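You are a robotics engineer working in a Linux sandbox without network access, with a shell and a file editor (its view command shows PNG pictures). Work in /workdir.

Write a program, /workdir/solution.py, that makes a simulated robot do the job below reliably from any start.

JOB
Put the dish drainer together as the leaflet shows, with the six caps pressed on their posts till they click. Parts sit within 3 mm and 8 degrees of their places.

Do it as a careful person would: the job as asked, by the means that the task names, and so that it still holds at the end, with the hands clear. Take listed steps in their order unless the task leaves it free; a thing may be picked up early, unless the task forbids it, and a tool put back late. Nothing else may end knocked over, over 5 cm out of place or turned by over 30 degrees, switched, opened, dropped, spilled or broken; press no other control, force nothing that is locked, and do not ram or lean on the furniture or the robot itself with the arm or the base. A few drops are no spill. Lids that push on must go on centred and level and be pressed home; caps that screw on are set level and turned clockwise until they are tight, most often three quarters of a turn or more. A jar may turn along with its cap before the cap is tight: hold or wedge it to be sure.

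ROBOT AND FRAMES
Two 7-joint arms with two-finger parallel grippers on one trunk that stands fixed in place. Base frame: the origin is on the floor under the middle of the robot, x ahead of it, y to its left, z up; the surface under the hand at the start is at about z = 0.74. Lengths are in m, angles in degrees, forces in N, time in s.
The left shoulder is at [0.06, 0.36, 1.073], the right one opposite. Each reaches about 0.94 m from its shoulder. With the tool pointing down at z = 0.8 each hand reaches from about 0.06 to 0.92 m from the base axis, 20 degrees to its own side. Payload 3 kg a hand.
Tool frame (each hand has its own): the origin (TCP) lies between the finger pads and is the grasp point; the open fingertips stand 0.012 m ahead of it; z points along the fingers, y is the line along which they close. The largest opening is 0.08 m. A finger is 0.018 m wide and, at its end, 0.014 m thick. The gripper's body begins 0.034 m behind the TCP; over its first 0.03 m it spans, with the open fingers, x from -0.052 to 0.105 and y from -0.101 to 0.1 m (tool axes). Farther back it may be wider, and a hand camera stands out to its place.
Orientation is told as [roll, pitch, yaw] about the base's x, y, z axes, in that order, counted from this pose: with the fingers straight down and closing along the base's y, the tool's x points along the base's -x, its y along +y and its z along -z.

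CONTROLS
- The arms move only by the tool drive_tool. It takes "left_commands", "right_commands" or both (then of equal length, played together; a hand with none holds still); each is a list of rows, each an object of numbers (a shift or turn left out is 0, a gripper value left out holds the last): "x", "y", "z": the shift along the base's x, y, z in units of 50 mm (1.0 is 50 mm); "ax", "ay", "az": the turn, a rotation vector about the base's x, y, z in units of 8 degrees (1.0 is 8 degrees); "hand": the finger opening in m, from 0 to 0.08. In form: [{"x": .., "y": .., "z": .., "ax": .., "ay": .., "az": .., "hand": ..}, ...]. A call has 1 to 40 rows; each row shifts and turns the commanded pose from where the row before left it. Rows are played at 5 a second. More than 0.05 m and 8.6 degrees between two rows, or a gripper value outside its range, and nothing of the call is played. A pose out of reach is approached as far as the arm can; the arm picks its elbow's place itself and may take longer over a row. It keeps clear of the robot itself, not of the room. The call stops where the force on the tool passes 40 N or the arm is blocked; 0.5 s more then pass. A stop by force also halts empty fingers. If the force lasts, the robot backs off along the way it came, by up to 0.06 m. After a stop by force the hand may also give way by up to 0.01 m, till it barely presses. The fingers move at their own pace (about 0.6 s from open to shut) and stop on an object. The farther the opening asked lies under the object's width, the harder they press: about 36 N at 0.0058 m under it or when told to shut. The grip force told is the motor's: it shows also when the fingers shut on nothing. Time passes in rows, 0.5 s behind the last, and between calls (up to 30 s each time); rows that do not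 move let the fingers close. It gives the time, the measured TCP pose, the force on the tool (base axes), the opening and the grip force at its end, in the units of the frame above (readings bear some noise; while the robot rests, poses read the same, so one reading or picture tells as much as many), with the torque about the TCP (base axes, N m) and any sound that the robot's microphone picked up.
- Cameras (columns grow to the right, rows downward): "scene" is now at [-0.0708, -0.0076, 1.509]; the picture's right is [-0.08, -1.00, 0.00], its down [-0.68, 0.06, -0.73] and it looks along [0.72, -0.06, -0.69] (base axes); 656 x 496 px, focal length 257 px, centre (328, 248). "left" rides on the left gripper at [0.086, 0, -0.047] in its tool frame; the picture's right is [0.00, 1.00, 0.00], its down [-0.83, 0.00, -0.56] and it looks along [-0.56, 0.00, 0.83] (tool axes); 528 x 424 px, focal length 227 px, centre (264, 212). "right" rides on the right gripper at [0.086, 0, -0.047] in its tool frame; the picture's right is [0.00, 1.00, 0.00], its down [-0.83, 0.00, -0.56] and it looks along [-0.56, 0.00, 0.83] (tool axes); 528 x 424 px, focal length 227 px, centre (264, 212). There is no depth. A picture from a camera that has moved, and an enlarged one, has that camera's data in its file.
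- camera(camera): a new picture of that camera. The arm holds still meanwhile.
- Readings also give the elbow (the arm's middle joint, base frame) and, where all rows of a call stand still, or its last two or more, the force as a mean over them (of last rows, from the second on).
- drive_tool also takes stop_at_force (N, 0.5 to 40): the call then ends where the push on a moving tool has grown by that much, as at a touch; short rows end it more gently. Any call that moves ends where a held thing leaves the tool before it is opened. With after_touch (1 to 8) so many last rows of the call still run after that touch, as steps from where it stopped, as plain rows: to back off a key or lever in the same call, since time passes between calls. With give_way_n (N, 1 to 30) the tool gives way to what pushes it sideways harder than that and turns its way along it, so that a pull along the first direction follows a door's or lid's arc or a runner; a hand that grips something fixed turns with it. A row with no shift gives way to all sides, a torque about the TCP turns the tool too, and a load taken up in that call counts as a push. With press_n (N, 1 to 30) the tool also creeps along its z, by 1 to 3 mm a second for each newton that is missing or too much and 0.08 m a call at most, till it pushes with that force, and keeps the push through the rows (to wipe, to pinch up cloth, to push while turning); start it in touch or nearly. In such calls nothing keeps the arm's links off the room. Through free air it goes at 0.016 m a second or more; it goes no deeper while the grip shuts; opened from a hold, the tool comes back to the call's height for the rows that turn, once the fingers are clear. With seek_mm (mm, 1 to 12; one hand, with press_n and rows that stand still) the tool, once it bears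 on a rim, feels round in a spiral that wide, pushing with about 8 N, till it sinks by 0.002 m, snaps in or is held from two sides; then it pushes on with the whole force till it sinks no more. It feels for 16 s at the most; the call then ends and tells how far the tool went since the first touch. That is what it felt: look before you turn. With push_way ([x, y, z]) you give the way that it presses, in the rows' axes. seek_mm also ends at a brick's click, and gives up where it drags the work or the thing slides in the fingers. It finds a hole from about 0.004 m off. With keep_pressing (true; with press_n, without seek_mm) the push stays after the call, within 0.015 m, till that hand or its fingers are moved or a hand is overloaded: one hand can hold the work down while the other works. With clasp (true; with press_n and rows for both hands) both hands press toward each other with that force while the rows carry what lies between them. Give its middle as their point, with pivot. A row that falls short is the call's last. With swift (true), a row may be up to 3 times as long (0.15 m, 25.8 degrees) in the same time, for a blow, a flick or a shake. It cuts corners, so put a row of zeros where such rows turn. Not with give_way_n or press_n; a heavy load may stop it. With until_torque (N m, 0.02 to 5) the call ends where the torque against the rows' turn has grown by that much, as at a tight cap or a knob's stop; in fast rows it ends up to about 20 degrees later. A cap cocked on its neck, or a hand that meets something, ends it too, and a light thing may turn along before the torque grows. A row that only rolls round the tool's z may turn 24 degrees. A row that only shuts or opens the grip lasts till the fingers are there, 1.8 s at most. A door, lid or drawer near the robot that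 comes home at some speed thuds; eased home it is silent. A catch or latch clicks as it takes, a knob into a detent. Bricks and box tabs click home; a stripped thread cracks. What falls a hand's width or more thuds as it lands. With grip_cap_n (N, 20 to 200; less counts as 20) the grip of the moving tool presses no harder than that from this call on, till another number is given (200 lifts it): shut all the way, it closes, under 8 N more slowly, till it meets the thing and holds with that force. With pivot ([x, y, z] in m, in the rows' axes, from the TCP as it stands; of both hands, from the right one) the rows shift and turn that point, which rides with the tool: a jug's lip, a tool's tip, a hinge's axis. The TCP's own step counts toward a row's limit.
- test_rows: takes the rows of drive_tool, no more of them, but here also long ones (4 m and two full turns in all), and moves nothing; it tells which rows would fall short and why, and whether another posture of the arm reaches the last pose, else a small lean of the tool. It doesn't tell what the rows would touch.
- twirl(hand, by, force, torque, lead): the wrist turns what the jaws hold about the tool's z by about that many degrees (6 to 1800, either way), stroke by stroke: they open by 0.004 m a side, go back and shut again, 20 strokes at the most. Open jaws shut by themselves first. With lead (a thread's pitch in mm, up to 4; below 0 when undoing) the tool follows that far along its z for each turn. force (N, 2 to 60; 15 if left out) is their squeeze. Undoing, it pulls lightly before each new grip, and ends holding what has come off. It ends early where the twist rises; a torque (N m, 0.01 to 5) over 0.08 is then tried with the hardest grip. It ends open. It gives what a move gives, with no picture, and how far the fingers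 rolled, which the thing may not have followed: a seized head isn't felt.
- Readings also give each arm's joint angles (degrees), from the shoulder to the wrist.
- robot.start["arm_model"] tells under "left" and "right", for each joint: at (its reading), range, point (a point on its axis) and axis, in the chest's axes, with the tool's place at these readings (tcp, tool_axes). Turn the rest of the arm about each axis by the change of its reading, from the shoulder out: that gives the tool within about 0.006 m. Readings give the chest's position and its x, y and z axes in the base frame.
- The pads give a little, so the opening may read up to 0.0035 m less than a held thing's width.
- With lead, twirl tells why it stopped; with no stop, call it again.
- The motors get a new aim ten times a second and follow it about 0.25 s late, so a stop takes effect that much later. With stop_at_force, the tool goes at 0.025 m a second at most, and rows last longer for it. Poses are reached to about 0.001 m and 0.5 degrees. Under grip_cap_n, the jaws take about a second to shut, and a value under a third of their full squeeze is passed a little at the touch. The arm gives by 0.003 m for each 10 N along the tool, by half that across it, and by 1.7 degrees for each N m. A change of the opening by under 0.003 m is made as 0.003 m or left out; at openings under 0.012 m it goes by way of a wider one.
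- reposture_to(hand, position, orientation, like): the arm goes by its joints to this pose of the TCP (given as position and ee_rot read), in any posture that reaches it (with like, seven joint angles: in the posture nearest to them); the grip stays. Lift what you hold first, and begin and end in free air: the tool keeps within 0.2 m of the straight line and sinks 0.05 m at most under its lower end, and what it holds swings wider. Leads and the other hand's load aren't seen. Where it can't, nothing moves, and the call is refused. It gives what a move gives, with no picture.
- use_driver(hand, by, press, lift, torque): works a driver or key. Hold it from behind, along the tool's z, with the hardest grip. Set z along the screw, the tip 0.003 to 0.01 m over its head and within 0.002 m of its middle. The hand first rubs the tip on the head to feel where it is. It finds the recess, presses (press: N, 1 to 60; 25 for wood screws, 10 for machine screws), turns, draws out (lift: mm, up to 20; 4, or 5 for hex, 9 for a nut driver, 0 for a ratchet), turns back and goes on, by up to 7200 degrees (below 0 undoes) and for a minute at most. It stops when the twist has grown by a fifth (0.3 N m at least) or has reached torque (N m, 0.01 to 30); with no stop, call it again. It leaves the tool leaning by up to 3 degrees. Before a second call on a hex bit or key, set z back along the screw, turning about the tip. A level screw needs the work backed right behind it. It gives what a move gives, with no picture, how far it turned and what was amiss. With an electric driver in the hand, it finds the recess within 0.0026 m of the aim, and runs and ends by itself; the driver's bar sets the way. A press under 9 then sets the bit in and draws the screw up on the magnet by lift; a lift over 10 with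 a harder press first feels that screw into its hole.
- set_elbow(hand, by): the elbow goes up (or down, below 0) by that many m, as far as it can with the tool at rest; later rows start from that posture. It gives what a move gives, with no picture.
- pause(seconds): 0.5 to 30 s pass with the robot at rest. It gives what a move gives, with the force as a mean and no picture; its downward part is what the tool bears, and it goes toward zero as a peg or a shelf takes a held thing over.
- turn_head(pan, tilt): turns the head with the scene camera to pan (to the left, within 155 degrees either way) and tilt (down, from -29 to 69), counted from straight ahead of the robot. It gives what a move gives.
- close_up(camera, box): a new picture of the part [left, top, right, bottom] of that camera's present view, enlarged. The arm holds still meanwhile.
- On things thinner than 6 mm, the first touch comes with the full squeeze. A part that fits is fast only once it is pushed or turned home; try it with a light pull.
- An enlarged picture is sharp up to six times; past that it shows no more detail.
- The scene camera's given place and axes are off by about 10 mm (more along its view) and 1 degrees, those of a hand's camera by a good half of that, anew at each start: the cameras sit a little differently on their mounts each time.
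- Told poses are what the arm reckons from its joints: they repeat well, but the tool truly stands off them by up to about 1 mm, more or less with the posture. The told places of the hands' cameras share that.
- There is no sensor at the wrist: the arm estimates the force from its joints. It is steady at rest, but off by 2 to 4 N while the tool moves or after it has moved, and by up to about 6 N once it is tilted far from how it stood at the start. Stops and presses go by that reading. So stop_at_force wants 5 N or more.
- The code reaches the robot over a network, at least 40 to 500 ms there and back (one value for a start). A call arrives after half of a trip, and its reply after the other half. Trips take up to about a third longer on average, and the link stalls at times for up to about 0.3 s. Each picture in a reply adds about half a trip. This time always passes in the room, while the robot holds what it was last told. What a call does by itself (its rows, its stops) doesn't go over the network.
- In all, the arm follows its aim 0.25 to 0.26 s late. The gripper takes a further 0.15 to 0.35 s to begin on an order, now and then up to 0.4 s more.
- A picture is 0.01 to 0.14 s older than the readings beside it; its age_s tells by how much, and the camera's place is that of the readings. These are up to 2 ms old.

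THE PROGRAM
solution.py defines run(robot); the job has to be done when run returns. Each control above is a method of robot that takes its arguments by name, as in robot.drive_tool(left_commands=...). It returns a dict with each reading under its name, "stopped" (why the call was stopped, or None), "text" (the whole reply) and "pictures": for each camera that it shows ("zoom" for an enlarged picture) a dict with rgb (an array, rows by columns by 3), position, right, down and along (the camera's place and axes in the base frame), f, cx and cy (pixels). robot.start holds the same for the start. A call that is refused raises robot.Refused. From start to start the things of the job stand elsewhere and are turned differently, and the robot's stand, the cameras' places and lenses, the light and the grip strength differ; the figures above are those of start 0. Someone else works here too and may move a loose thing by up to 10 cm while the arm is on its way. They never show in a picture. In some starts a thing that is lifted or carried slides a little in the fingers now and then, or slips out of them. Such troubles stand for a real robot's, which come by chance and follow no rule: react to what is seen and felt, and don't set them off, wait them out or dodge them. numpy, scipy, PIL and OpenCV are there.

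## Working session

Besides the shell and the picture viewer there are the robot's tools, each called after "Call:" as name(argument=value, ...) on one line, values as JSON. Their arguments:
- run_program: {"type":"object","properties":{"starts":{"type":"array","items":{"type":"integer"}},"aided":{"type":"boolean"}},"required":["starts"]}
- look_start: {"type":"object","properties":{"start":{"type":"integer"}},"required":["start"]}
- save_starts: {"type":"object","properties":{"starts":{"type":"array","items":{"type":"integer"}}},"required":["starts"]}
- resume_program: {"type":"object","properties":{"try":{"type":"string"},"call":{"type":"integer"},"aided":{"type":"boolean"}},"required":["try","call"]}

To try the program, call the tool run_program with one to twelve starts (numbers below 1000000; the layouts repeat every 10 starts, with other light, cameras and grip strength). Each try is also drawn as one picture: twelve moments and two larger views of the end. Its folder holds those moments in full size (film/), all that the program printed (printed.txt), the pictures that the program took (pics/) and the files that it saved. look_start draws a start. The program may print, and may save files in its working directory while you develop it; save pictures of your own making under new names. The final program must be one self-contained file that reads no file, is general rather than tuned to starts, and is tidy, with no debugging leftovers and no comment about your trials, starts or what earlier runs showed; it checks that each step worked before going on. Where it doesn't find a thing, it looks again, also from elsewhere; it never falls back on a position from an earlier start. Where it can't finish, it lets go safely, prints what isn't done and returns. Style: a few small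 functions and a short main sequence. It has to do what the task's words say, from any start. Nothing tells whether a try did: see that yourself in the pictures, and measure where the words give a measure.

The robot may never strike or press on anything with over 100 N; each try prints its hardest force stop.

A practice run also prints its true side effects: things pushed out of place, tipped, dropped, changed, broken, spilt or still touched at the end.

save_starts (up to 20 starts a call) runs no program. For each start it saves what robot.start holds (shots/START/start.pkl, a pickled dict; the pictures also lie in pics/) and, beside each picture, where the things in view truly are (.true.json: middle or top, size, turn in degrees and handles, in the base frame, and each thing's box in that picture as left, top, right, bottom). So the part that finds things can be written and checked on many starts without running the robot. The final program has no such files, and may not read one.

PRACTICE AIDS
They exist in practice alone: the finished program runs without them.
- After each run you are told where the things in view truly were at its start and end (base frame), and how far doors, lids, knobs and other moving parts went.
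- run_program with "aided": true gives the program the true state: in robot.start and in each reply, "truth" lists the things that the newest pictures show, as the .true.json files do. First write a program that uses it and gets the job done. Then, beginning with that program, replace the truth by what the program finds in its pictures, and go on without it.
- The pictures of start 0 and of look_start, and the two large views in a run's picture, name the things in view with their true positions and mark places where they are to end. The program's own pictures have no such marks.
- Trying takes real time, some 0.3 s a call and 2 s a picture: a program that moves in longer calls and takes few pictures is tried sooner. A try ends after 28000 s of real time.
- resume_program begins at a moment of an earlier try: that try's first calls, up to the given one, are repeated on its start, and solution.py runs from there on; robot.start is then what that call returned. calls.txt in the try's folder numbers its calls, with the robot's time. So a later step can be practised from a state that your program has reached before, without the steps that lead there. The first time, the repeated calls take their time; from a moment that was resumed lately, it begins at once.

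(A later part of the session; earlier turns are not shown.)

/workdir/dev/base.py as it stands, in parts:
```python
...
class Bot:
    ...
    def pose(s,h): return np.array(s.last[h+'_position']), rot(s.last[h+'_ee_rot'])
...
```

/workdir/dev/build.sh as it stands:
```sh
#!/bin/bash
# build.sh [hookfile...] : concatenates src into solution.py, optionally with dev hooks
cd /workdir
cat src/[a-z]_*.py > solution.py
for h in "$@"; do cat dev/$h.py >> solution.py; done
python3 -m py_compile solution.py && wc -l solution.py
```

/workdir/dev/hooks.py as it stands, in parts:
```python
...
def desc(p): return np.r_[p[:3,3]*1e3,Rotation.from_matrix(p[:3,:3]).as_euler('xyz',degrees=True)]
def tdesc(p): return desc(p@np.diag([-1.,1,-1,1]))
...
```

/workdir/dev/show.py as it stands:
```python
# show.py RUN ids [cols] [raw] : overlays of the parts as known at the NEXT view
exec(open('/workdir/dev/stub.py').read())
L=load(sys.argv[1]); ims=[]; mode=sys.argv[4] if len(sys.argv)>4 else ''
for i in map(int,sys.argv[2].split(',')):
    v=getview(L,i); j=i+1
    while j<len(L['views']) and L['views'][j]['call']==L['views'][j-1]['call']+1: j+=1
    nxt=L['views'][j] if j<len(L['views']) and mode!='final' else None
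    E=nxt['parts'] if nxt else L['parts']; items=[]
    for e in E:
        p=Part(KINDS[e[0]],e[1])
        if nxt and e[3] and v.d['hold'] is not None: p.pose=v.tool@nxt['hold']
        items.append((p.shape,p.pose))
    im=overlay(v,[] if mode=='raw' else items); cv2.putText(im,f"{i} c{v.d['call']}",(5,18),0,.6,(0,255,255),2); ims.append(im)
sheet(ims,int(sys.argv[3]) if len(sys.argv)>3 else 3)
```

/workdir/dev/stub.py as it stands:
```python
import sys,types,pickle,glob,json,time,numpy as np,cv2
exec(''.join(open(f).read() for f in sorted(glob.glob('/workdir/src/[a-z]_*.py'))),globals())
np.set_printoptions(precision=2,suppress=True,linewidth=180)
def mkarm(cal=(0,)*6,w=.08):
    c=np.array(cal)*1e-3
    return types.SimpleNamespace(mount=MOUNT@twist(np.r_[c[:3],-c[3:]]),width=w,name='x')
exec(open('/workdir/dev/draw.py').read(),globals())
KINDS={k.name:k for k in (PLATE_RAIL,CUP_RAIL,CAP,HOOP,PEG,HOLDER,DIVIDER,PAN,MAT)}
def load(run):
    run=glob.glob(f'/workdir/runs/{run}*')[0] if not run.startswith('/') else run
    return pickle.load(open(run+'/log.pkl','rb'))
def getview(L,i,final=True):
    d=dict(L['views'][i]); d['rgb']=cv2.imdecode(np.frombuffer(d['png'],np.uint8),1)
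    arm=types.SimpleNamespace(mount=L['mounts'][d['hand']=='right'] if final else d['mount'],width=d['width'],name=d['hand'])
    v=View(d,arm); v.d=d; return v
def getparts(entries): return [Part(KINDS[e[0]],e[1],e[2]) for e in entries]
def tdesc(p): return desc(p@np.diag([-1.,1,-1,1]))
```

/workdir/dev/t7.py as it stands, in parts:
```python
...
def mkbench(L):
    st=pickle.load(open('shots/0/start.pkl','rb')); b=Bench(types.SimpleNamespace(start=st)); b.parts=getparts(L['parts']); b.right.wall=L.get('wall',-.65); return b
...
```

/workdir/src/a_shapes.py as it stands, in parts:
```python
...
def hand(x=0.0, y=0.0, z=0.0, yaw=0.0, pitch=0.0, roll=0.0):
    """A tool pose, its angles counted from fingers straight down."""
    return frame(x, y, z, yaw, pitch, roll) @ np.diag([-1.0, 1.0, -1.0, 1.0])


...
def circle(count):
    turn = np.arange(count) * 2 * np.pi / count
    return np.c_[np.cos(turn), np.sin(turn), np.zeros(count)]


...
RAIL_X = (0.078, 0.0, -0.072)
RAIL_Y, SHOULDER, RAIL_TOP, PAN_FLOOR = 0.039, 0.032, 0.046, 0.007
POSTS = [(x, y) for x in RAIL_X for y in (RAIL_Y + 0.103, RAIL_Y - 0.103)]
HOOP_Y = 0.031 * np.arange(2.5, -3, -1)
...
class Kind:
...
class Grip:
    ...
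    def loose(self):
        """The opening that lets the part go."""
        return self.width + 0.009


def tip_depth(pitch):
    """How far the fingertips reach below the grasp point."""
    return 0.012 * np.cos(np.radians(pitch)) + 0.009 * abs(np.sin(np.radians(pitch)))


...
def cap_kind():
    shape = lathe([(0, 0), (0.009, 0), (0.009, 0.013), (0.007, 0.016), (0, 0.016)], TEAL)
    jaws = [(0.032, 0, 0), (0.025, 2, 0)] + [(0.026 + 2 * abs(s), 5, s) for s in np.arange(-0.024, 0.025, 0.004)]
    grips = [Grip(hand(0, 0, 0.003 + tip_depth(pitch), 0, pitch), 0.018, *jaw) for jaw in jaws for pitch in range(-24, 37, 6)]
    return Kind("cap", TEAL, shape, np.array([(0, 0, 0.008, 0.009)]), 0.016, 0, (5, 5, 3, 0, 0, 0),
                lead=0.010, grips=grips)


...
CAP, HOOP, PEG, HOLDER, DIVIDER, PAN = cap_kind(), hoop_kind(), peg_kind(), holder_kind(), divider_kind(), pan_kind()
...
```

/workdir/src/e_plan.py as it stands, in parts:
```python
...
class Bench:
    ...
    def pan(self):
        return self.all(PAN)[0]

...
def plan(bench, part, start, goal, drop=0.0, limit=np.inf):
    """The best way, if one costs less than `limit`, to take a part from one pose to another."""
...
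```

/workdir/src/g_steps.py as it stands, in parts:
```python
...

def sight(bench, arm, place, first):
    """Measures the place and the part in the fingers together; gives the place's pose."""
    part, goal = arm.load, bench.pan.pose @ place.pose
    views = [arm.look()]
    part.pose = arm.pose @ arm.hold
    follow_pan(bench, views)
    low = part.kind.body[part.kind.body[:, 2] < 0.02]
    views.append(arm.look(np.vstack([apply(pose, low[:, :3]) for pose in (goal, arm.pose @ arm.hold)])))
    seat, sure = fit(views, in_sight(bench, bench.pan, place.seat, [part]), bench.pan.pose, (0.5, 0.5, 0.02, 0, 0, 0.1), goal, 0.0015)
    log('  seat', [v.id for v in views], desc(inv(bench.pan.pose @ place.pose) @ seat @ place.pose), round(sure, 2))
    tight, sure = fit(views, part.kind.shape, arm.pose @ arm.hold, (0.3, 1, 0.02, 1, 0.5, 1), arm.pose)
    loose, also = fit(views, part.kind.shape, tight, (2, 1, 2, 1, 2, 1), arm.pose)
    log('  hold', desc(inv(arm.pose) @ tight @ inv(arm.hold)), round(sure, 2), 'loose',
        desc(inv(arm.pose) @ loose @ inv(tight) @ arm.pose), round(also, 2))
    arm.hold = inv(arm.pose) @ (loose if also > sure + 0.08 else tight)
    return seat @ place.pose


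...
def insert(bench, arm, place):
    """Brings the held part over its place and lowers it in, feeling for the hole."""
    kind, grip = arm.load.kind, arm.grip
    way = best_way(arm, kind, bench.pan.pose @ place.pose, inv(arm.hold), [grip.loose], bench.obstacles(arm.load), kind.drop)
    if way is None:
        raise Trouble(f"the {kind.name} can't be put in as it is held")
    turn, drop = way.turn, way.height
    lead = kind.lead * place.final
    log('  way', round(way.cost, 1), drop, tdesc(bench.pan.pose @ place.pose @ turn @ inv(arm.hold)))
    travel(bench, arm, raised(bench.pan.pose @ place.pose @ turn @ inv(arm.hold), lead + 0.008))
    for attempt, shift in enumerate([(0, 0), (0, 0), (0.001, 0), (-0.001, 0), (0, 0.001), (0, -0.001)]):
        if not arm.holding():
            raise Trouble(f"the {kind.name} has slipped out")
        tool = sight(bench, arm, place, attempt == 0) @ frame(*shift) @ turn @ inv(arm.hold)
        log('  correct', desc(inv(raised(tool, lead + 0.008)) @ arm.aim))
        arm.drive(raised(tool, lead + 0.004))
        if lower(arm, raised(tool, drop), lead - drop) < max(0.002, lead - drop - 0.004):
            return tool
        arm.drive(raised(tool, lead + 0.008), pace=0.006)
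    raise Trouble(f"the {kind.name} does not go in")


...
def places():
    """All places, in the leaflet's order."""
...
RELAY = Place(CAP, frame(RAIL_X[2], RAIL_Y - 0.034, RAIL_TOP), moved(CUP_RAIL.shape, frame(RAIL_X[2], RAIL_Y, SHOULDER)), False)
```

```bash
cd /workdir; python3 - <<'E'
p='src/a_shapes.py'; s=open(p).read()
i=s.index("    jaws = [(0.032"); j=s.index('    return Kind("cap"')
s=s[:i]+'''    slides = [(0.026 + 2 * abs(slide), 5, slide) for slide in np.arange(-0.024, 0.025, 0.004)]
    grips = [Grip(hand(0, 0, 0.003 + tip_depth(pitch), 0, pitch), 0.018, *jaws)
             for jaws in [(0.032, 0, 0), (0.025, 2, 0), *slides] for pitch in range(-24, 37, 6)]
    grips += [Grip(hand(x, 0, z + tip_depth(pitch), 0, pitch), 0.018, opening, cost + 4 + 400 * z, slide)
              for opening, cost, slide in slides for pitch in range(-18, 19, 6)
              for x, z in ((-0.004, 0.003), (0.004, 0.003), (0, 0.009))]
'''+s[j:]
s=s.replace("POSTS = [(x, y) for x in RAIL_X for y in (RAIL_Y + 0.103, RAIL_Y - 0.103)]","POSTS = [(x, RAIL_Y + y) for y in (0.103, -0.103) for x in RAIL_X]")
open(p,'w').write(s)
p='src/g_steps.py'; s=open(p).read()
s=s.replace("for attempt, shift in enumerate([(0, 0), (0, 0), (0.001, 0), (-0.001, 0), (0, 0.001), (0, -0.001)]):","for shift in [(0, 0, 0), (0, 0, 0), *0.0013 * circle(6)]:")
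s=s.replace("sight(bench, arm, place, attempt == 0)","sight(bench, arm, place)").replace("def sight(bench, arm, place, first):","def sight(bench, arm, place):")
open(p,'w').write(s)
E
cat > dev/t14.py <<'E'
exec(open('/workdir/dev/t7.py').read().split("if __name__")[0])
L=load(sys.argv[1]); b=mkbench(L)
for p in b.loose(CAP):
    for pl in (places()[8],RELAY):
        t=time.time(); w=plan(b,p,p.pose,b.pan.pose@pl.pose)
        print(desc(p.pose).round(),w and (round(w.cost,1),tdesc(w.tool).round(),tdesc(w.put).round(),w.grip.slide,tdesc(w.grip.pose)),round(time.time()-t,1))
E
python3 dev/t14.py 021_start22; dev/build.sh hooks
```

```text
[ 822. -468.  746.   -0.   -0.   -0.] (np.float64(21.2), array([ 814., -464.,  762.,   -0.,  -12.,   90.]), array([574., -73., 804.,  -0., -12.,  90.]), np.float64(0.008), array([  4.  ,   0.  ,  16.61,   0.  , -12.  ,   0.  ])) 4.8
[ 822. -468.  746.   -0.   -0.   -0.] (np.float64(21.0), array([ 814., -464.,  762.,   -0.,  -12.,   90.]), array([575.,  -4., 804.,  -0., -12.,  90.]), np.float64(0.008), array([  4.  ,   0.  ,  16.61,   0.  , -12.  ,   0.  ])) 4.5
1449 solution.py
```

Call:
run_program(starts=[30,31,32,33,34,36,37,38,39])

```text
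start 30: the program ran to its end; ended at 730 s after 458 calls; force stops 0; side effects: none; picture: runs/022_start30/film.png
truly, at the start (base frame, m): plate rail middle [0.617, 0.271, 0.751], turned -88.0 degrees; plate rail middle [0.671, 0.273, 0.751], turned -88.0 degrees; cup rail middle [0.725, 0.274, 0.751], turned -88.0 degrees; plate hoop middle [0.628, -0.435, 0.791], turned -94.0 degrees; plate hoop middle [0.68, -0.439, 0.791], turned -94.0 degrees; plate hoop middle [0.731, -0.442, 0.791], turned -94.0 degrees; plate hoop middle [0.783, -0.446, 0.791], turned -94.0 degrees; plate hoop middle [0.835, -0.449, 0.791], turned -94.0 degrees; plate hoop middle [0.887, -0.453, 0.791], turned -94.0 degrees; cup peg middle [0.784, 0.276, 0.802], turned -88.0 degrees; cup peg middle [0.786, 0.226, 0.802], turned -88.0 degrees; cup peg middle [0.787, 0.176, 0.802], turned -88.0 degrees; cutlery holder middle [0.847, 0.353, 0.786], turned 2.0 degrees; cutlery divider middle [0.866, 0.223, 0.794], turned -88.0 degrees; post cap middle [0.664, -0.549, 0.748], turned 86.0 degrees; post cap middle [0.641, -0.35, 0.752], turned 78.0 degrees
truly, at the end (base frame, m): plate rail middle [0.725, -0.022, 0.779], turned -90.0 degrees; plate rail middle [0.647, -0.022, 0.779], turned -90.0 degrees; cup rail middle [0.575, -0.023, 0.779], turned -90.0 degrees; plate hoop middle [0.685, 0.024, 0.819], turned -180.0 degrees; plate hoop middle [0.685, -0.007, 0.819], turned -179.0 degrees; plate hoop middle [0.685, 0.056, 0.819], turned -180.0 degrees; plate hoop middle [0.685, -0.038, 0.819], turned -180.0 degrees; plate hoop middle [0.685, -0.069, 0.819], turned -179.0 degrees; plate hoop middle [0.686, -0.1, 0.819], turned 0.0 degrees; cup peg middle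 [0.575, 0.043, 0.83], turned -118.0 degrees; cup peg middle [0.576, -0.023, 0.83], turned -103.0 degrees; cup peg middle [0.576, -0.089, 0.83], turned -105.0 degrees; cutlery holder middle [0.677, -0.181, 0.789], turned -90.0 degrees; cutlery divider middle [0.678, -0.18, 0.801], turned -90.0 degrees; post cap middle [0.647, 0.08, 0.794], turned 101.0 degrees; post cap middle [0.575, 0.08, 0.794], turned -134.0 degrees
calls 458 views 147 real 1489 mounted 20 []

start 31: the program ran to its end; ended at 454 s after 239 calls; force stops 0; side effects: none; picture: runs/022_start31/film.png
truly, at the start (base frame, m): plate rail middle [0.628, 0.216, 0.751], turned -90.0 degrees; plate rail middle [0.682, 0.216, 0.751], turned -90.0 degrees; cup rail middle [0.736, 0.216, 0.751], turned -90.0 degrees; plate hoop middle [0.629, -0.518, 0.791], turned -88.0 degrees; plate hoop middle [0.681, -0.516, 0.791], turned -88.0 degrees; plate hoop middle [0.733, -0.515, 0.791], turned -88.0 degrees; plate hoop middle [0.785, -0.514, 0.791], turned -88.0 degrees; plate hoop middle [0.837, -0.512, 0.791], turned -88.0 degrees; plate hoop middle [0.889, -0.511, 0.791], turned -88.0 degrees; cup peg middle [0.795, 0.216, 0.802], turned -90.0 degrees; cup peg middle [0.795, 0.166, 0.802], turned -90.0 degrees; cup peg middle [0.795, 0.116, 0.802], turned -90.0 degrees; cutlery holder middle [0.827, 0.308, 0.786], turned -178.0 degrees; cutlery divider middle [0.875, 0.161, 0.794], turned -90.0 degrees; post cap middle [0.605, -0.291, 0.748], turned -151.0 degrees; post cap middle [0.678, -0.372, 0.752], turned -114.0 degrees
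truly, at the end (base frame, m): plate rail middle [0.725, -0.071, 0.779], turned -89.0 degrees; plate rail middle [0.647, -0.072, 0.779], turned -89.0 degrees; cup rail middle [0.575, -0.073, 0.779], turned -89.0 degrees; plate hoop middle [0.629, -0.518, 0.791], turned -88.0 degrees; plate hoop middle [0.681, -0.516, 0.791], turned -88.0 degrees; plate hoop middle [0.733, -0.515, 0.791], turned -88.0 degrees; plate hoop middle [0.785, -0.514, 0.791], turned -88.0 degrees; plate hoop middle [0.837, -0.512, 0.791], turned -88.0 degrees; plate hoop middle [0.889, -0.511, 0.791], turned -88.0 degrees; cup peg middle [0.795, 0.216, 0.802], turned -90.0 degrees; cup peg middle [0.795, 0.166, 0.802], turned -90.0 degrees; cup peg middle [0.795, 0.116, 0.802], turned -90.0 degrees; cutlery holder middle [0.827, 0.308, 0.786], turned -178.0 degrees; cutlery divider middle [0.875, 0.161, 0.794], turned -90.0 degrees; post cap middle [0.645, 0.031, 0.794], turned -151.0 degrees; post cap middle [0.723, 0.032, 0.794], turned -53.0 degrees
calls 239 views 79 real 1019 mounted 8 ['the plate rail is not where it was call 80', 'no way to put the cap in call 238', 'no way to put the cap in call 239', 'no way to put the cap in call 239', 'no way to put the cap in call 239'] (f"no way to put the {place.kind.name} in")
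<run_path>.Trouble: no way to put the cap in

start 32: the program ran to its end; ended at 386 s after 172 calls; force stops 0; side effects: none; picture: runs/022_start32/film.png
truly, at the start (base frame, m): plate rail middle [0.645, 0.328, 0.751], turned -90.0 degrees; plate rail middle [0.699, 0.328, 0.751], turned -90.0 degrees; cup rail middle [0.753, 0.327, 0.751], turned -90.0 degrees; plate hoop middle [0.63, -0.396, 0.791], turned -90.0 degrees; plate hoop middle [0.682, -0.396, 0.791], turned -90.0 degrees; plate hoop middle [0.734, -0.396, 0.791], turned -90.0 degrees; plate hoop middle [0.786, -0.396, 0.791], turned -90.0 degrees; plate hoop middle [0.838, -0.396, 0.791], turned -90.0 degrees; plate hoop middle [0.89, -0.396, 0.791], turned -90.0 degrees; cup peg middle [0.812, 0.327, 0.802], turned -90.0 degrees; cup peg middle [0.812, 0.277, 0.802], turned -90.0 degrees; cup peg middle [0.812, 0.227, 0.802], turned -90.0 degrees; cutlery holder middle [0.857, 0.409, 0.786], turned 99.0 degrees; cutlery divider middle [0.892, 0.272, 0.794], turned -90.0 degrees; post cap middle [0.667, -0.279, 0.752], turned 59.0 degrees; post cap middle [0.632, -0.266, 0.752], turned 103.0 degrees
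truly, at the end (base frame, m): plate rail middle [0.725, 0.027, 0.779], turned -90.0 degrees; plate rail middle [0.647, 0.027, 0.779], turned 90.0 degrees; cup rail middle [0.575, 0.027, 0.779], turned -90.0 degrees; plate hoop middle [0.63, -0.396, 0.791], turned -90.0 degrees; plate hoop middle [0.682, -0.396, 0.791], turned -90.0 degrees; plate hoop middle [0.734, -0.396, 0.791], turned -90.0 degrees; plate hoop middle [0.786, -0.396, 0.791], turned -90.0 degrees; plate hoop middle [0.838, -0.396, 0.791], turned -90.0 degrees; plate hoop middle [0.89, -0.396, 0.791], turned -90.0 degrees; cutlery holder middle [0.857, 0.409, 0.786], turned 99.0 degrees; post cap middle [0.667, -0.279, 0.752], turned 59.0 degrees; post cap middle [0.632, -0.266, 0.752], turned 103.0 degrees; post cap middle [0.844, -0.227, 0.752], turned -105.0 degrees; post cap middle [0.823, -0.467, 0.752], turned -37.0 degrees; drip pan middle [0.647, -0.013, 0.768], turned -90.0 degrees; parts tray middle [0.777, 0.327, 0.757], turned -90.0 degrees
calls 172 views 62 real 830 mounted 2 ['the fingers missed the plate rail call 84', 'the cup rail is not in its place call 137', 'the cup rail is not where it was call 149', 'the cup rail is not where it was call 161', 'the cup rail is not where it was call 172'] d.name} is not where it was", part)
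<run_path>.Trouble: the cup rail is not where it was

start 33: the program ran to its end; ended at 410 s after 232 calls; force stops 0; side effects: none; picture: runs/022_start33/film.png
truly, at the start (base frame, m): plate rail middle [0.616, 0.358, 0.751], turned -89.0 degrees; plate rail middle [0.67, 0.359, 0.751], turned -89.0 degrees; cup rail middle [0.724, 0.359, 0.751], turned -89.0 degrees; plate hoop middle [0.629, -0.36, 0.791], turned -96.0 degrees; plate hoop middle [0.681, -0.365, 0.791], turned -96.0 degrees; plate hoop middle [0.732, -0.371, 0.791], turned -96.0 degrees; plate hoop middle [0.784, -0.376, 0.791], turned -96.0 degrees; plate hoop middle [0.836, -0.382, 0.791], turned -96.0 degrees; plate hoop middle [0.887, -0.387, 0.791], turned -96.0 degrees; cup peg middle [0.783, 0.36, 0.802], turned -89.0 degrees; cup peg middle [0.784, 0.31, 0.802], turned -89.0 degrees; cup peg middle [0.784, 0.26, 0.802], turned -89.0 degrees; cutlery holder middle [0.849, 0.419, 0.786], turned -177.0 degrees; cutlery divider middle [0.864, 0.305, 0.794], turned -89.0 degrees; post cap middle [0.709, -0.257, 0.752], turned -68.0 degrees; post cap middle [0.644, -0.223, 0.752], turned 89.0 degrees
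truly, at the end (base frame, m): plate rail middle [0.721, 0.078, 0.779], turned -90.0 degrees; plate rail middle [0.643, 0.078, 0.779], turned -90.0 degrees; cup rail middle [0.571, 0.077, 0.779], turned -90.0 degrees; plate hoop middle [0.629, -0.36, 0.791], turned -96.0 degrees; plate hoop middle [0.681, -0.365, 0.791], turned -96.0 degrees; plate hoop middle [0.732, -0.371, 0.791], turned -96.0 degrees; plate hoop middle [0.784, -0.376, 0.791], turned -96.0 degrees; plate hoop middle [0.836, -0.382, 0.791], turned -96.0 degrees; cup peg middle [0.783, 0.36, 0.802], turned -89.0 degrees; cup peg middle [0.784, 0.31, 0.802], turned -89.0 degrees; cup peg middle [0.784, 0.26, 0.802], turned -89.0 degrees; cutlery holder middle [0.849, 0.419, 0.786], turned -177.0 degrees; cutlery divider middle [0.864, 0.305, 0.794], turned -89.0 degrees; post cap middle [0.571, 0.18, 0.794], turned 98.0 degrees; post cap middle [0.721, 0.181, 0.794], turned 29.0 degrees; post cap middle [0.722, -0.025, 0.794], turned -136.0 degrees
calls 232 views 75 real 962 mounted 8 ['no way to put the cap in call 231', 'no way to put the cap in call 232', 'no way to put the cap in call 232', 'no way to put the cap in call 232'] (f"no way to put the {place.kind.name} in")
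<run_path>.Trouble: no way to put the cap in

start 34: the program ran to its end; ended at 709 s after 469 calls; force stops 0; side effects: none; picture: runs/022_start34/film.png
truly, at the start (base frame, m): plate rail middle [0.646, 0.274, 0.751], turned -91.0 degrees; plate rail middle [0.7, 0.273, 0.751], turned -91.0 degrees; cup rail middle [0.754, 0.272, 0.751], turned -91.0 degrees; plate hoop middle [0.63, -0.446, 0.791], turned -90.0 degrees; plate hoop middle [0.682, -0.446, 0.791], turned -90.0 degrees; plate hoop middle [0.734, -0.446, 0.791], turned -90.0 degrees; plate hoop middle [0.786, -0.446, 0.791], turned -90.0 degrees; plate hoop middle [0.838, -0.446, 0.791], turned -90.0 degrees; plate hoop middle [0.89, -0.446, 0.791], turned -90.0 degrees; cup peg middle [0.813, 0.271, 0.802], turned -91.0 degrees; cup peg middle [0.812, 0.221, 0.802], turned -91.0 degrees; cup peg middle [0.811, 0.171, 0.802], turned -91.0 degrees; cutlery holder middle [0.883, 0.362, 0.786], turned -77.0 degrees; cutlery divider middle [0.892, 0.214, 0.794], turned -91.0 degrees; post cap middle [0.658, -0.559, 0.748], turned -63.0 degrees; post cap middle [0.637, -0.307, 0.752], turned 85.0 degrees
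truly, at the end (base frame, m): plate rail middle [0.723, -0.022, 0.779], turned -89.0 degrees; plate rail middle [0.645, -0.023, 0.779], turned -90.0 degrees; cup rail middle [0.572, -0.023, 0.779], turned -89.0 degrees; plate hoop middle [0.684, -0.038, 0.819], turned -178.0 degrees; plate hoop middle [0.684, -0.007, 0.819], turned -178.0 degrees; plate hoop middle [0.683, 0.055, 0.819], turned -178.0 degrees; plate hoop middle [0.683, 0.024, 0.819], turned -179.0 degrees; plate hoop middle [0.684, -0.069, 0.819], turned 1.0 degrees; plate hoop middle [0.685, -0.1, 0.819], turned 1.0 degrees; cup peg middle [0.571, -0.023, 0.83], turned -120.0 degrees; cup peg middle [0.572, -0.089, 0.83], turned -90.0 degrees; cup peg middle [0.571, 0.043, 0.83], turned -106.0 degrees; cutlery holder middle [0.675, -0.181, 0.789], turned -90.0 degrees; cutlery divider middle [0.675, -0.181, 0.801], turned -90.0 degrees; post cap middle [0.721, 0.081, 0.794], turned 116.0 degrees; post cap middle [0.573, -0.126, 0.794], turned 135.0 degrees
calls 469 views 151 real 1648 mounted 20 []

start 36: the program ran to its end; ended at 498 s after 229 calls; force stops 0; side effects: none; picture: runs/022_start36/film.png
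truly, at the start (base frame, m): plate rail middle [0.628, 0.316, 0.751], turned -90.0 degrees; plate rail middle [0.682, 0.316, 0.751], turned -90.0 degrees; cup rail middle [0.736, 0.316, 0.751], turned -90.0 degrees; plate hoop middle [0.639, -0.4, 0.791], turned -92.0 degrees; plate hoop middle [0.691, -0.401, 0.791], turned -92.0 degrees; plate hoop middle [0.743, -0.403, 0.791], turned -92.0 degrees; plate hoop middle [0.795, -0.404, 0.791], turned -92.0 degrees; plate hoop middle [0.847, -0.406, 0.791], turned -92.0 degrees; plate hoop middle [0.899, -0.407, 0.791], turned -92.0 degrees; cup peg middle [0.795, 0.316, 0.802], turned -90.0 degrees; cup peg middle [0.795, 0.266, 0.802], turned -90.0 degrees; cup peg middle [0.795, 0.216, 0.802], turned -90.0 degrees; cutlery holder middle [0.831, 0.382, 0.786], turned -95.0 degrees; cutlery divider middle [0.875, 0.261, 0.794], turned -90.0 degrees; post cap middle [0.61, -0.429, 0.752], turned 86.0 degrees; post cap middle [0.65, -0.286, 0.752], turned 157.0 degrees
truly, at the end (base frame, m): plate rail middle [0.726, 0.028, 0.779], turned -90.0 degrees; plate rail middle [0.648, 0.027, 0.779], turned 90.0 degrees; cup rail middle [0.576, 0.027, 0.779], turned -90.0 degrees; plate hoop middle [0.639, -0.4, 0.791], turned -92.0 degrees; plate hoop middle [0.691, -0.401, 0.791], turned -92.0 degrees; plate hoop middle [0.743, -0.403, 0.791], turned -92.0 degrees; plate hoop middle [0.795, -0.404, 0.791], turned -92.0 degrees; plate hoop middle [0.847, -0.406, 0.791], turned -92.0 degrees; plate hoop middle [0.899, -0.407, 0.791], turned -92.0 degrees; cup peg middle [0.795, 0.316, 0.802], turned -90.0 degrees; cup peg middle [0.795, 0.266, 0.802], turned -90.0 degrees; cup peg middle [0.795, 0.216, 0.802],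 turned -90.0 degrees; cutlery holder middle [0.831, 0.382, 0.786], turned -95.0 degrees; cutlery divider middle [0.875, 0.261, 0.794], turned -90.0 degrees; post cap middle [0.726, 0.13, 0.794], turned -96.0 degrees; post cap middle [0.648, -0.076, 0.794], turned -16.0 degrees
calls 229 views 75 real 1098 mounted 8 ['no way to put the cap in call 228', 'no way to put the cap in call 229', 'no way to put the cap in call 229', 'no way to put the cap in call 229'] (f"no way to put the {place.kind.name} in")
<run_path>.Trouble: no way to put the cap in

start 37: the program ran to its end; ended at 327 s after 155 calls; force stops 0; side effects: none; picture: runs/022_start37/film.png
truly, at the start (base frame, m): plate rail middle [0.622, 0.39, 0.751], turned -92.0 degrees; plate rail middle [0.676, 0.388, 0.751], turned -92.0 degrees; cup rail middle [0.73, 0.387, 0.751], turned -92.0 degrees; plate hoop middle [0.63, -0.346, 0.791], turned -90.0 degrees; plate hoop middle [0.682, -0.346, 0.791], turned -90.0 degrees; plate hoop middle [0.734, -0.346, 0.791], turned -90.0 degrees; plate hoop middle [0.786, -0.346, 0.791], turned -90.0 degrees; plate hoop middle [0.838, -0.346, 0.791], turned -90.0 degrees; plate hoop middle [0.89, -0.346, 0.791], turned -90.0 degrees; cup peg middle [0.789, 0.385, 0.802], turned -92.0 degrees; cup peg middle [0.787, 0.335, 0.802], turned -92.0 degrees; cup peg middle [0.786, 0.285, 0.802], turned -92.0 degrees; cutlery holder middle [0.856, 0.458, 0.786], turned -2.0 degrees; cutlery divider middle [0.867, 0.328, 0.794], turned -92.0 degrees; post cap middle [0.684, -0.162, 0.752], turned 45.0 degrees; post cap middle [0.613, -0.18, 0.752], turned 62.0 degrees
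truly, at the end (base frame, m): plate rail middle [0.726, 0.077, 0.779], turned -89.0 degrees; plate rail middle [0.648, 0.077, 0.779], turned -89.0 degrees; cup rail middle [0.577, 0.076, 0.779], turned -90.0 degrees; plate hoop middle [0.63, -0.346, 0.791], turned -90.0 degrees; plate hoop middle [0.682, -0.346, 0.791], turned -90.0 degrees; plate hoop middle [0.734, -0.346, 0.791], turned -90.0 degrees; plate hoop middle [0.786, -0.346, 0.791], turned -90.0 degrees; plate hoop middle [0.838, -0.346, 0.791], turned -90.0 degrees; cup peg middle [0.789, 0.385, 0.802], turned -92.0 degrees; cup peg middle [0.787, 0.335, 0.802], turned -92.0 degrees; cup peg middle [0.786, 0.285, 0.802], turned -92.0 degrees; cutlery holder middle [0.856, 0.458, 0.786], turned -2.0 degrees; cutlery divider middle [0.867, 0.328, 0.794], turned -92.0 degrees; post cap middle [0.684, -0.162, 0.752], turned 45.0 degrees; post cap middle [0.613, -0.18, 0.752], turned 62.0 degrees; post cap middle [0.804, -0.213, 0.752], turned 30.0 degrees
calls 155 views 57 real 760 mounted 2 ['the cup rail is not in its place call 121', 'the cup rail is not where it was call 130', 'the cup rail is not where it was call 142', 'the cup rail is not where it was call 155'] d.name} is not where it was", part)
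<run_path>.Trouble: the cup rail is not where it was

start 38: the program ran to its end; ended at 773 s after 470 calls; force stops 0; side effects: none; picture: runs/022_start38/film.png
truly, at the start (base frame, m): plate rail middle [0.614, 0.445, 0.751], turned -89.0 degrees; plate rail middle [0.668, 0.446, 0.751], turned -89.0 degrees; cup rail middle [0.722, 0.446, 0.751], turned -89.0 degrees; plate hoop middle [0.636, -0.324, 0.791], turned -88.0 degrees; plate hoop middle [0.688, -0.322, 0.791], turned -88.0 degrees; plate hoop middle [0.74, -0.32, 0.791], turned -88.0 degrees; plate hoop middle [0.792, -0.317, 0.791], turned -88.0 degrees; plate hoop middle [0.844, -0.315, 0.791], turned -88.0 degrees; plate hoop middle [0.895, -0.313, 0.791], turned -88.0 degrees; cup peg middle [0.781, 0.447, 0.802], turned -89.0 degrees; cup peg middle [0.781, 0.397, 0.802], turned -89.0 degrees; cup peg middle [0.782, 0.347, 0.802], turned -89.0 degrees; cutlery holder middle [0.799, 0.516, 0.786], turned 6.0 degrees; cutlery divider middle [0.861, 0.393, 0.794], turned -89.0 degrees; post cap middle [0.679, -0.234, 0.752], turned -123.0 degrees; post cap middle [0.632, -0.148, 0.752], turned 38.0 degrees
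truly, at the end (base frame, m): plate rail middle [0.725, 0.127, 0.779], turned -90.0 degrees; plate rail middle [0.647, 0.126, 0.779], turned -90.0 degrees; cup rail middle [0.576, 0.127, 0.779], turned -90.0 degrees; plate hoop middle [0.686, 0.204, 0.819], turned 1.0 degrees; plate hoop middle [0.685, 0.173, 0.819], turned -179.0 degrees; plate hoop middle [0.686, 0.112, 0.819], turned -180.0 degrees; plate hoop middle [0.686, 0.143, 0.819], turned -179.0 degrees; plate hoop middle [0.686, 0.08, 0.819], turned 1.0 degrees; plate hoop middle [0.686, 0.049, 0.819], turned 1.0 degrees; cup peg middle [0.576, 0.192, 0.83], turned -165.0 degrees; cup peg middle [0.576, 0.127, 0.829], turned -89.0 degrees; cup peg middle [0.576, 0.06, 0.83], turned -104.0 degrees; cutlery holder middle [0.677, -0.032, 0.789], turned 91.0 degrees; cutlery divider middle [0.677, -0.032, 0.801], turned -89.0 degrees; post cap middle [0.648, 0.023, 0.794], turned 87.0 degrees; post cap middle [0.726, 0.024, 0.794], turned 47.0 degrees
calls 470 views 151 real 1657 mounted 20 ['the cap is not where it was call 169']

start 39: the program ran to its end; ended at 606 s after 377 calls; force stops 0; side effects: none; picture: runs/022_start39/film.png
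truly, at the start (base frame, m): plate rail middle [0.62, 0.34, 0.751], turned -93.0 degrees; plate rail middle [0.674, 0.338, 0.751], turned -93.0 degrees; cup rail middle [0.727, 0.335, 0.751], turned -93.0 degrees; plate hoop middle [0.639, -0.422, 0.791], turned -86.0 degrees; plate hoop middle [0.691, -0.418, 0.791], turned -86.0 degrees; plate hoop middle [0.743, -0.415, 0.791], turned -86.0 degrees; plate hoop middle [0.795, -0.411, 0.791], turned -86.0 degrees; plate hoop middle [0.846, -0.407, 0.791], turned -86.0 degrees; plate hoop middle [0.898, -0.404, 0.791], turned -86.0 degrees; cup peg middle [0.786, 0.332, 0.802], turned -93.0 degrees; cup peg middle [0.784, 0.282, 0.802], turned -93.0 degrees; cup peg middle [0.781, 0.232, 0.802], turned -93.0 degrees; cutlery holder middle [0.855, 0.403, 0.786], turned -3.0 degrees; cutlery divider middle [0.863, 0.272, 0.794], turned -93.0 degrees; post cap middle [0.576, -0.41, 0.748], turned 69.0 degrees; post cap middle [0.651, -0.303, 0.752], turned -172.0 degrees
truly, at the end (base frame, m): plate rail middle [0.724, 0.026, 0.779], turned -90.0 degrees; plate rail middle [0.646, 0.026, 0.779], turned -90.0 degrees; cup rail middle [0.574, 0.027, 0.779], turned -90.0 degrees; plate hoop middle [0.685, 0.011, 0.819], turned 0.0 degrees; plate hoop middle [0.685, 0.041, 0.819], turned 180.0 degrees; plate hoop middle [0.685, 0.072, 0.819], turned 180.0 degrees; plate hoop middle [0.685, 0.103, 0.819], turned 180.0 degrees; plate hoop middle [0.686, -0.021, 0.819], turned 180.0 degrees; plate hoop middle [0.91, -0.353, 0.753], turned -83.0 degrees; cup peg middle [0.786, 0.332, 0.802], turned -93.0 degrees; cup peg middle [0.784, 0.282, 0.802], turned -93.0 degrees; cup peg middle [0.781, 0.232, 0.802], turned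 -93.0 degrees; cutlery holder middle [0.855, 0.403, 0.786], turned -3.0 degrees; cutlery divider middle [0.863, 0.272, 0.794], turned -93.0 degrees; post cap middle [0.647, -0.077, 0.794], turned 159.0 degrees; post cap middle [0.725, 0.129, 0.794], turned -65.0 degrees
calls 377 views 121 real 1304 mounted 14 ['the left arm was stopped on its way call 86', 'the right arm was stopped on its way call 370'] he {part.kind.name} is not to be found")
<run_path>.Trouble: the hoop is not to be found
```

```bash
cd /workdir; for s in 31 32 37 38 39; do echo "== $s"; grep -B3 -A1 "^TROUBLE" runs/022_start$s/log.txt | grep -v "no way\|^--\|^ *File\|Traceback" | cut -c1-170 | head -16; done; grep -h TEST runs/022*/log.txt | cut -c1-330 | head -5
```

```text
== 31
  inspect [29, 30] [ 0.06 -0.09 -0.08 -0.    0.    0.09] 0.89 [-0.02 -0.23 -0.15 -0.17  0.4   0.09] 0.89
plate rail left call 78 cost 3.5 [680.83 254.02 761.71   0.   -10.   -89.76] 0.036 0.0 True
  follow [31] [-0.36  8.94  0.12 -0.    0.   -0.01] 0.0
TROUBLE the plate rail is not where it was call 80
  relocate [32, 33, 34] [680.99 216.02 745.83  -0.    -0.     0.24] [array([630.02, 220.27, 745.6 ,  -0.  ,  -0.  ,  -0.02])]
  snapped True
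  pan 77 [0.34 0.14 0.04 0.   0.   0.05] 0.7
  inspect [77, 78] [-0.18  0.09  0.04  0.03  0.04  0.  ] 0.81 [-0.2   0.03  0.3   0.1   0.12  0.  ] 0.81
== 32
  follow [31] [ 0.27 -0.14 -0.17  0.    0.   -0.01] 0.58
  grasp 32 [ 0.29 -0.43  0.57 -0.08  0.04 -0.09] 0.34
  width 0.0
TROUBLE the fingers missed the plate rail call 84
  relocate [33, 34, 35] [700.79 328.49 744.82  -0.06   0.    -0.5 ] [array([642.16, 318.37, 745.18,   0.  ,  -0.  ,   2.35])]
  short 0.2 [0.18 0.14]  [-0.2, 0.9, 1.0]
  pan 48 [ 0.2  -0.14 -0.07  0.    0.   -0.  ] 0.78
  inspect [48, 49] [ 0.06  0.07 -0.13 -0.    0.    0.27] 0.29 [ 0.05  0.06 -0.05 -0.08  0.09  0.28] 0.28
TROUBLE the cup rail is not in its place call 137
  relocate [50, 51, 52] [575.96  27.48 772.59   0.     0.     0.22] [array([591.35,  22.51, 745.42,  -0.  ,   0.  ,   0.3 ])]
cup rail right call 147 cost 9.9 [591.55 -15.49 759.92   0.     0.    90.3 ] 0.028 0.0 True
  follow [53] [ 12.09 -11.33  -0.25  -0.    -0.    -3.74] 0.09
TROUBLE the cup rail is not where it was call 149
  relocate [54, 55, 56] [ 591.35   22.51  745.42    0.     -0.   -179.7 ] [array([589.79,  36.11, 743.9 ,  -0.  ,   0.  ,   0.15])]
cup rail left call 159 cost 7.5 [589.69  74.11 758.4   -0.    -0.   -89.85] 0.028 0.0 True
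  follow [57] [-10.89 -10.74   0.34   0.     0.     2.9 ] 0.05
== 37
  short -0.1 [ 0.54 -0.08]  [-0.8, -1.1, 0.4]
  pan 43 [ 0.18 -0.23  0.02  0.    0.    0.01] 0.87
  inspect [43, 44] [ 0.42  0.1   0.01 -0.    0.    0.01] 0.29 [ 0.25  0.1   0.11 -0.04  0.88  0.02] 0.29
TROUBLE the cup rail is not in its place call 121
  relocate [45, 46, 47] [577.4   76.51 774.19   0.    -0.     0.53] [array([594.1 ,  89.97, 747.03,   0.  ,   0.  ,   0.59])]
draw [ 0.  0. 26.  0.  0.  0.] 0.008841048684816197
  follow [48] [14.18  7.5  -1.89 -0.    0.   -0.01] 0.33
TROUBLE the cup rail is not where it was call 130
  relocate [49, 50, 51] [594.1   89.97 747.03   0.     0.     0.59] [array([592.45,  59.84, 745.8 ,   0.  ,   0.  ,   0.45])]
cup rail right call 140 cost 8.7 [592.75  21.84 760.3    0.    -0.    90.45] 0.028 0.0 True
  follow [52] [14.82 -6.32 -0.46 -0.    0.    1.14] 0.16
TROUBLE the cup rail is not where it was call 142
  relocate [53, 54, 55] [ 592.45   59.84  745.8    -0.     -0.   -179.55] [array([592.13,  65.89, 747.04,   0.  ,   0.  ,   0.6 ])]
cup rail right call 153 cost 8.6 [592.52  27.89 761.54   0.    -0.    90.6 ] 0.028 0.0 True
  follow [56] [15.23 11.45 -1.06  0.    0.    0.41] 0.2
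TROUBLE the cup rail is not where it was call 155
== 38
  inspect [55, 56] [ 0.13 -0.02  0.11 -0.38 -0.05  0.  ] 0.92 [ 0.14 -0.09  0.14 -0.49 -0.12  0.  ] 0.92
cap right call 167 cost 6.0 [ 825.65 -145.08  759.82   -0.     -6.     90.  ] 0.032 0 True
  follow [57] [-12.06  12.14  -0.01  -0.    -0.     0.  ] 0.0
TROUBLE the cap is not where it was call 169
  relocate [58, 59, 60] [ 825.65 -145.08  743.94   -0.      0.     90.  ] [array([ 873.82, -192.95,  744.5 ,   -0.  ,   -0.  ,   -0.  ])]
== 39
  width 0.0215
  way 1.4 0.0 [646.56  63.31 788.29   0.    -9.78 -90.21]
   call 86 t 185.5 STOP stopped in row 6 (left hand): the held thing left the tool; the commanded pose is now the measured one
TROUBLE the left arm was stopped on its way call 86
  relocate [33, 34, 35] [662.26 207.54 828.38  -0.22   0.2   -1.83] [array([668.17, 266.55, 747.92,  -0.  ,  -0.  ,  -0.63])]
  width 0.0056
  way 6.7 0.0 [685.19 -51.75 862.48  14.     0.3    0.47]
   call 370 t 596.4 STOP stopped in row 8 (right hand): the held thing left the tool; the commanded pose is now the measured one
TROUBLE the right arm was stopped on its way call 370
  relocate [118, 119, 120] [ 848.75 -319.21  824.61    0.4    -0.2   -64.78] []
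  TEST [727.07  23.62 865.69   0.    30.   -74.56] right hand would fall short: row 12, 13, 14, 15, 16, 17, 18, 19, 20, 21 (row 12: the arm is stretched; short by 0.022 m and 20.0 degrees; another posture of the arm reaches the last pose)
```

```bash
cd /workdir; python3 dev/show.py 022_start39 33,34,118,119 2 raw; cp pics/t.png pics/t1.png; python3 dev/show.py 022_start32 31,32,46,49 2; grep -A12 "call 86 " runs/022_start39/log.txt | cut -c1-170
```

```text
   call 86 t 185.5 STOP stopped in row 6 (left hand): the held thing left the tool; the commanded pose is now the measured one
TROUBLE the left arm was stopped on its way call 86
  relocate [33, 34, 35] [662.26 207.54 828.38  -0.22   0.2   -1.83] [array([668.17, 266.55, 747.92,  -0.  ,  -0.  ,  -0.63])]
plate rail left call 96 cost 3.9 [668.44 291.55 762.42   0.    -0.   -90.63] 0.036 0.0 True
  follow [36] [-0.76  0.5  -0.41 -0.    0.   -1.09] 0.54
  grasp 37 [0.24 0.04 0.35 0.04 0.23 0.08] 0.46
  width 0.0215
  way 0.5 0.0 [646.51  50.86 787.63   0.    -0.23 -90.21]
  pan 38 [ 0.13 -0.55 -0.05  0.   -0.    0.07] 0.87
  seat [38, 39] [ 0.   -0.02  0.    0.    0.   -0.01] 0.63
  hold [-0.13  0.4   0.    0.01 -0.59  0.2 ] 0.46 loose [ 0.   -0.31 -1.92 -0.09 -2.02  0.35] 0.84
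  correct [ 0.74  0.21 -2.01 -0.16 -2.64  0.7 ]
  short 0.2 [-0.3  -0.24]  [3.1, 2.7, 2.7]
```

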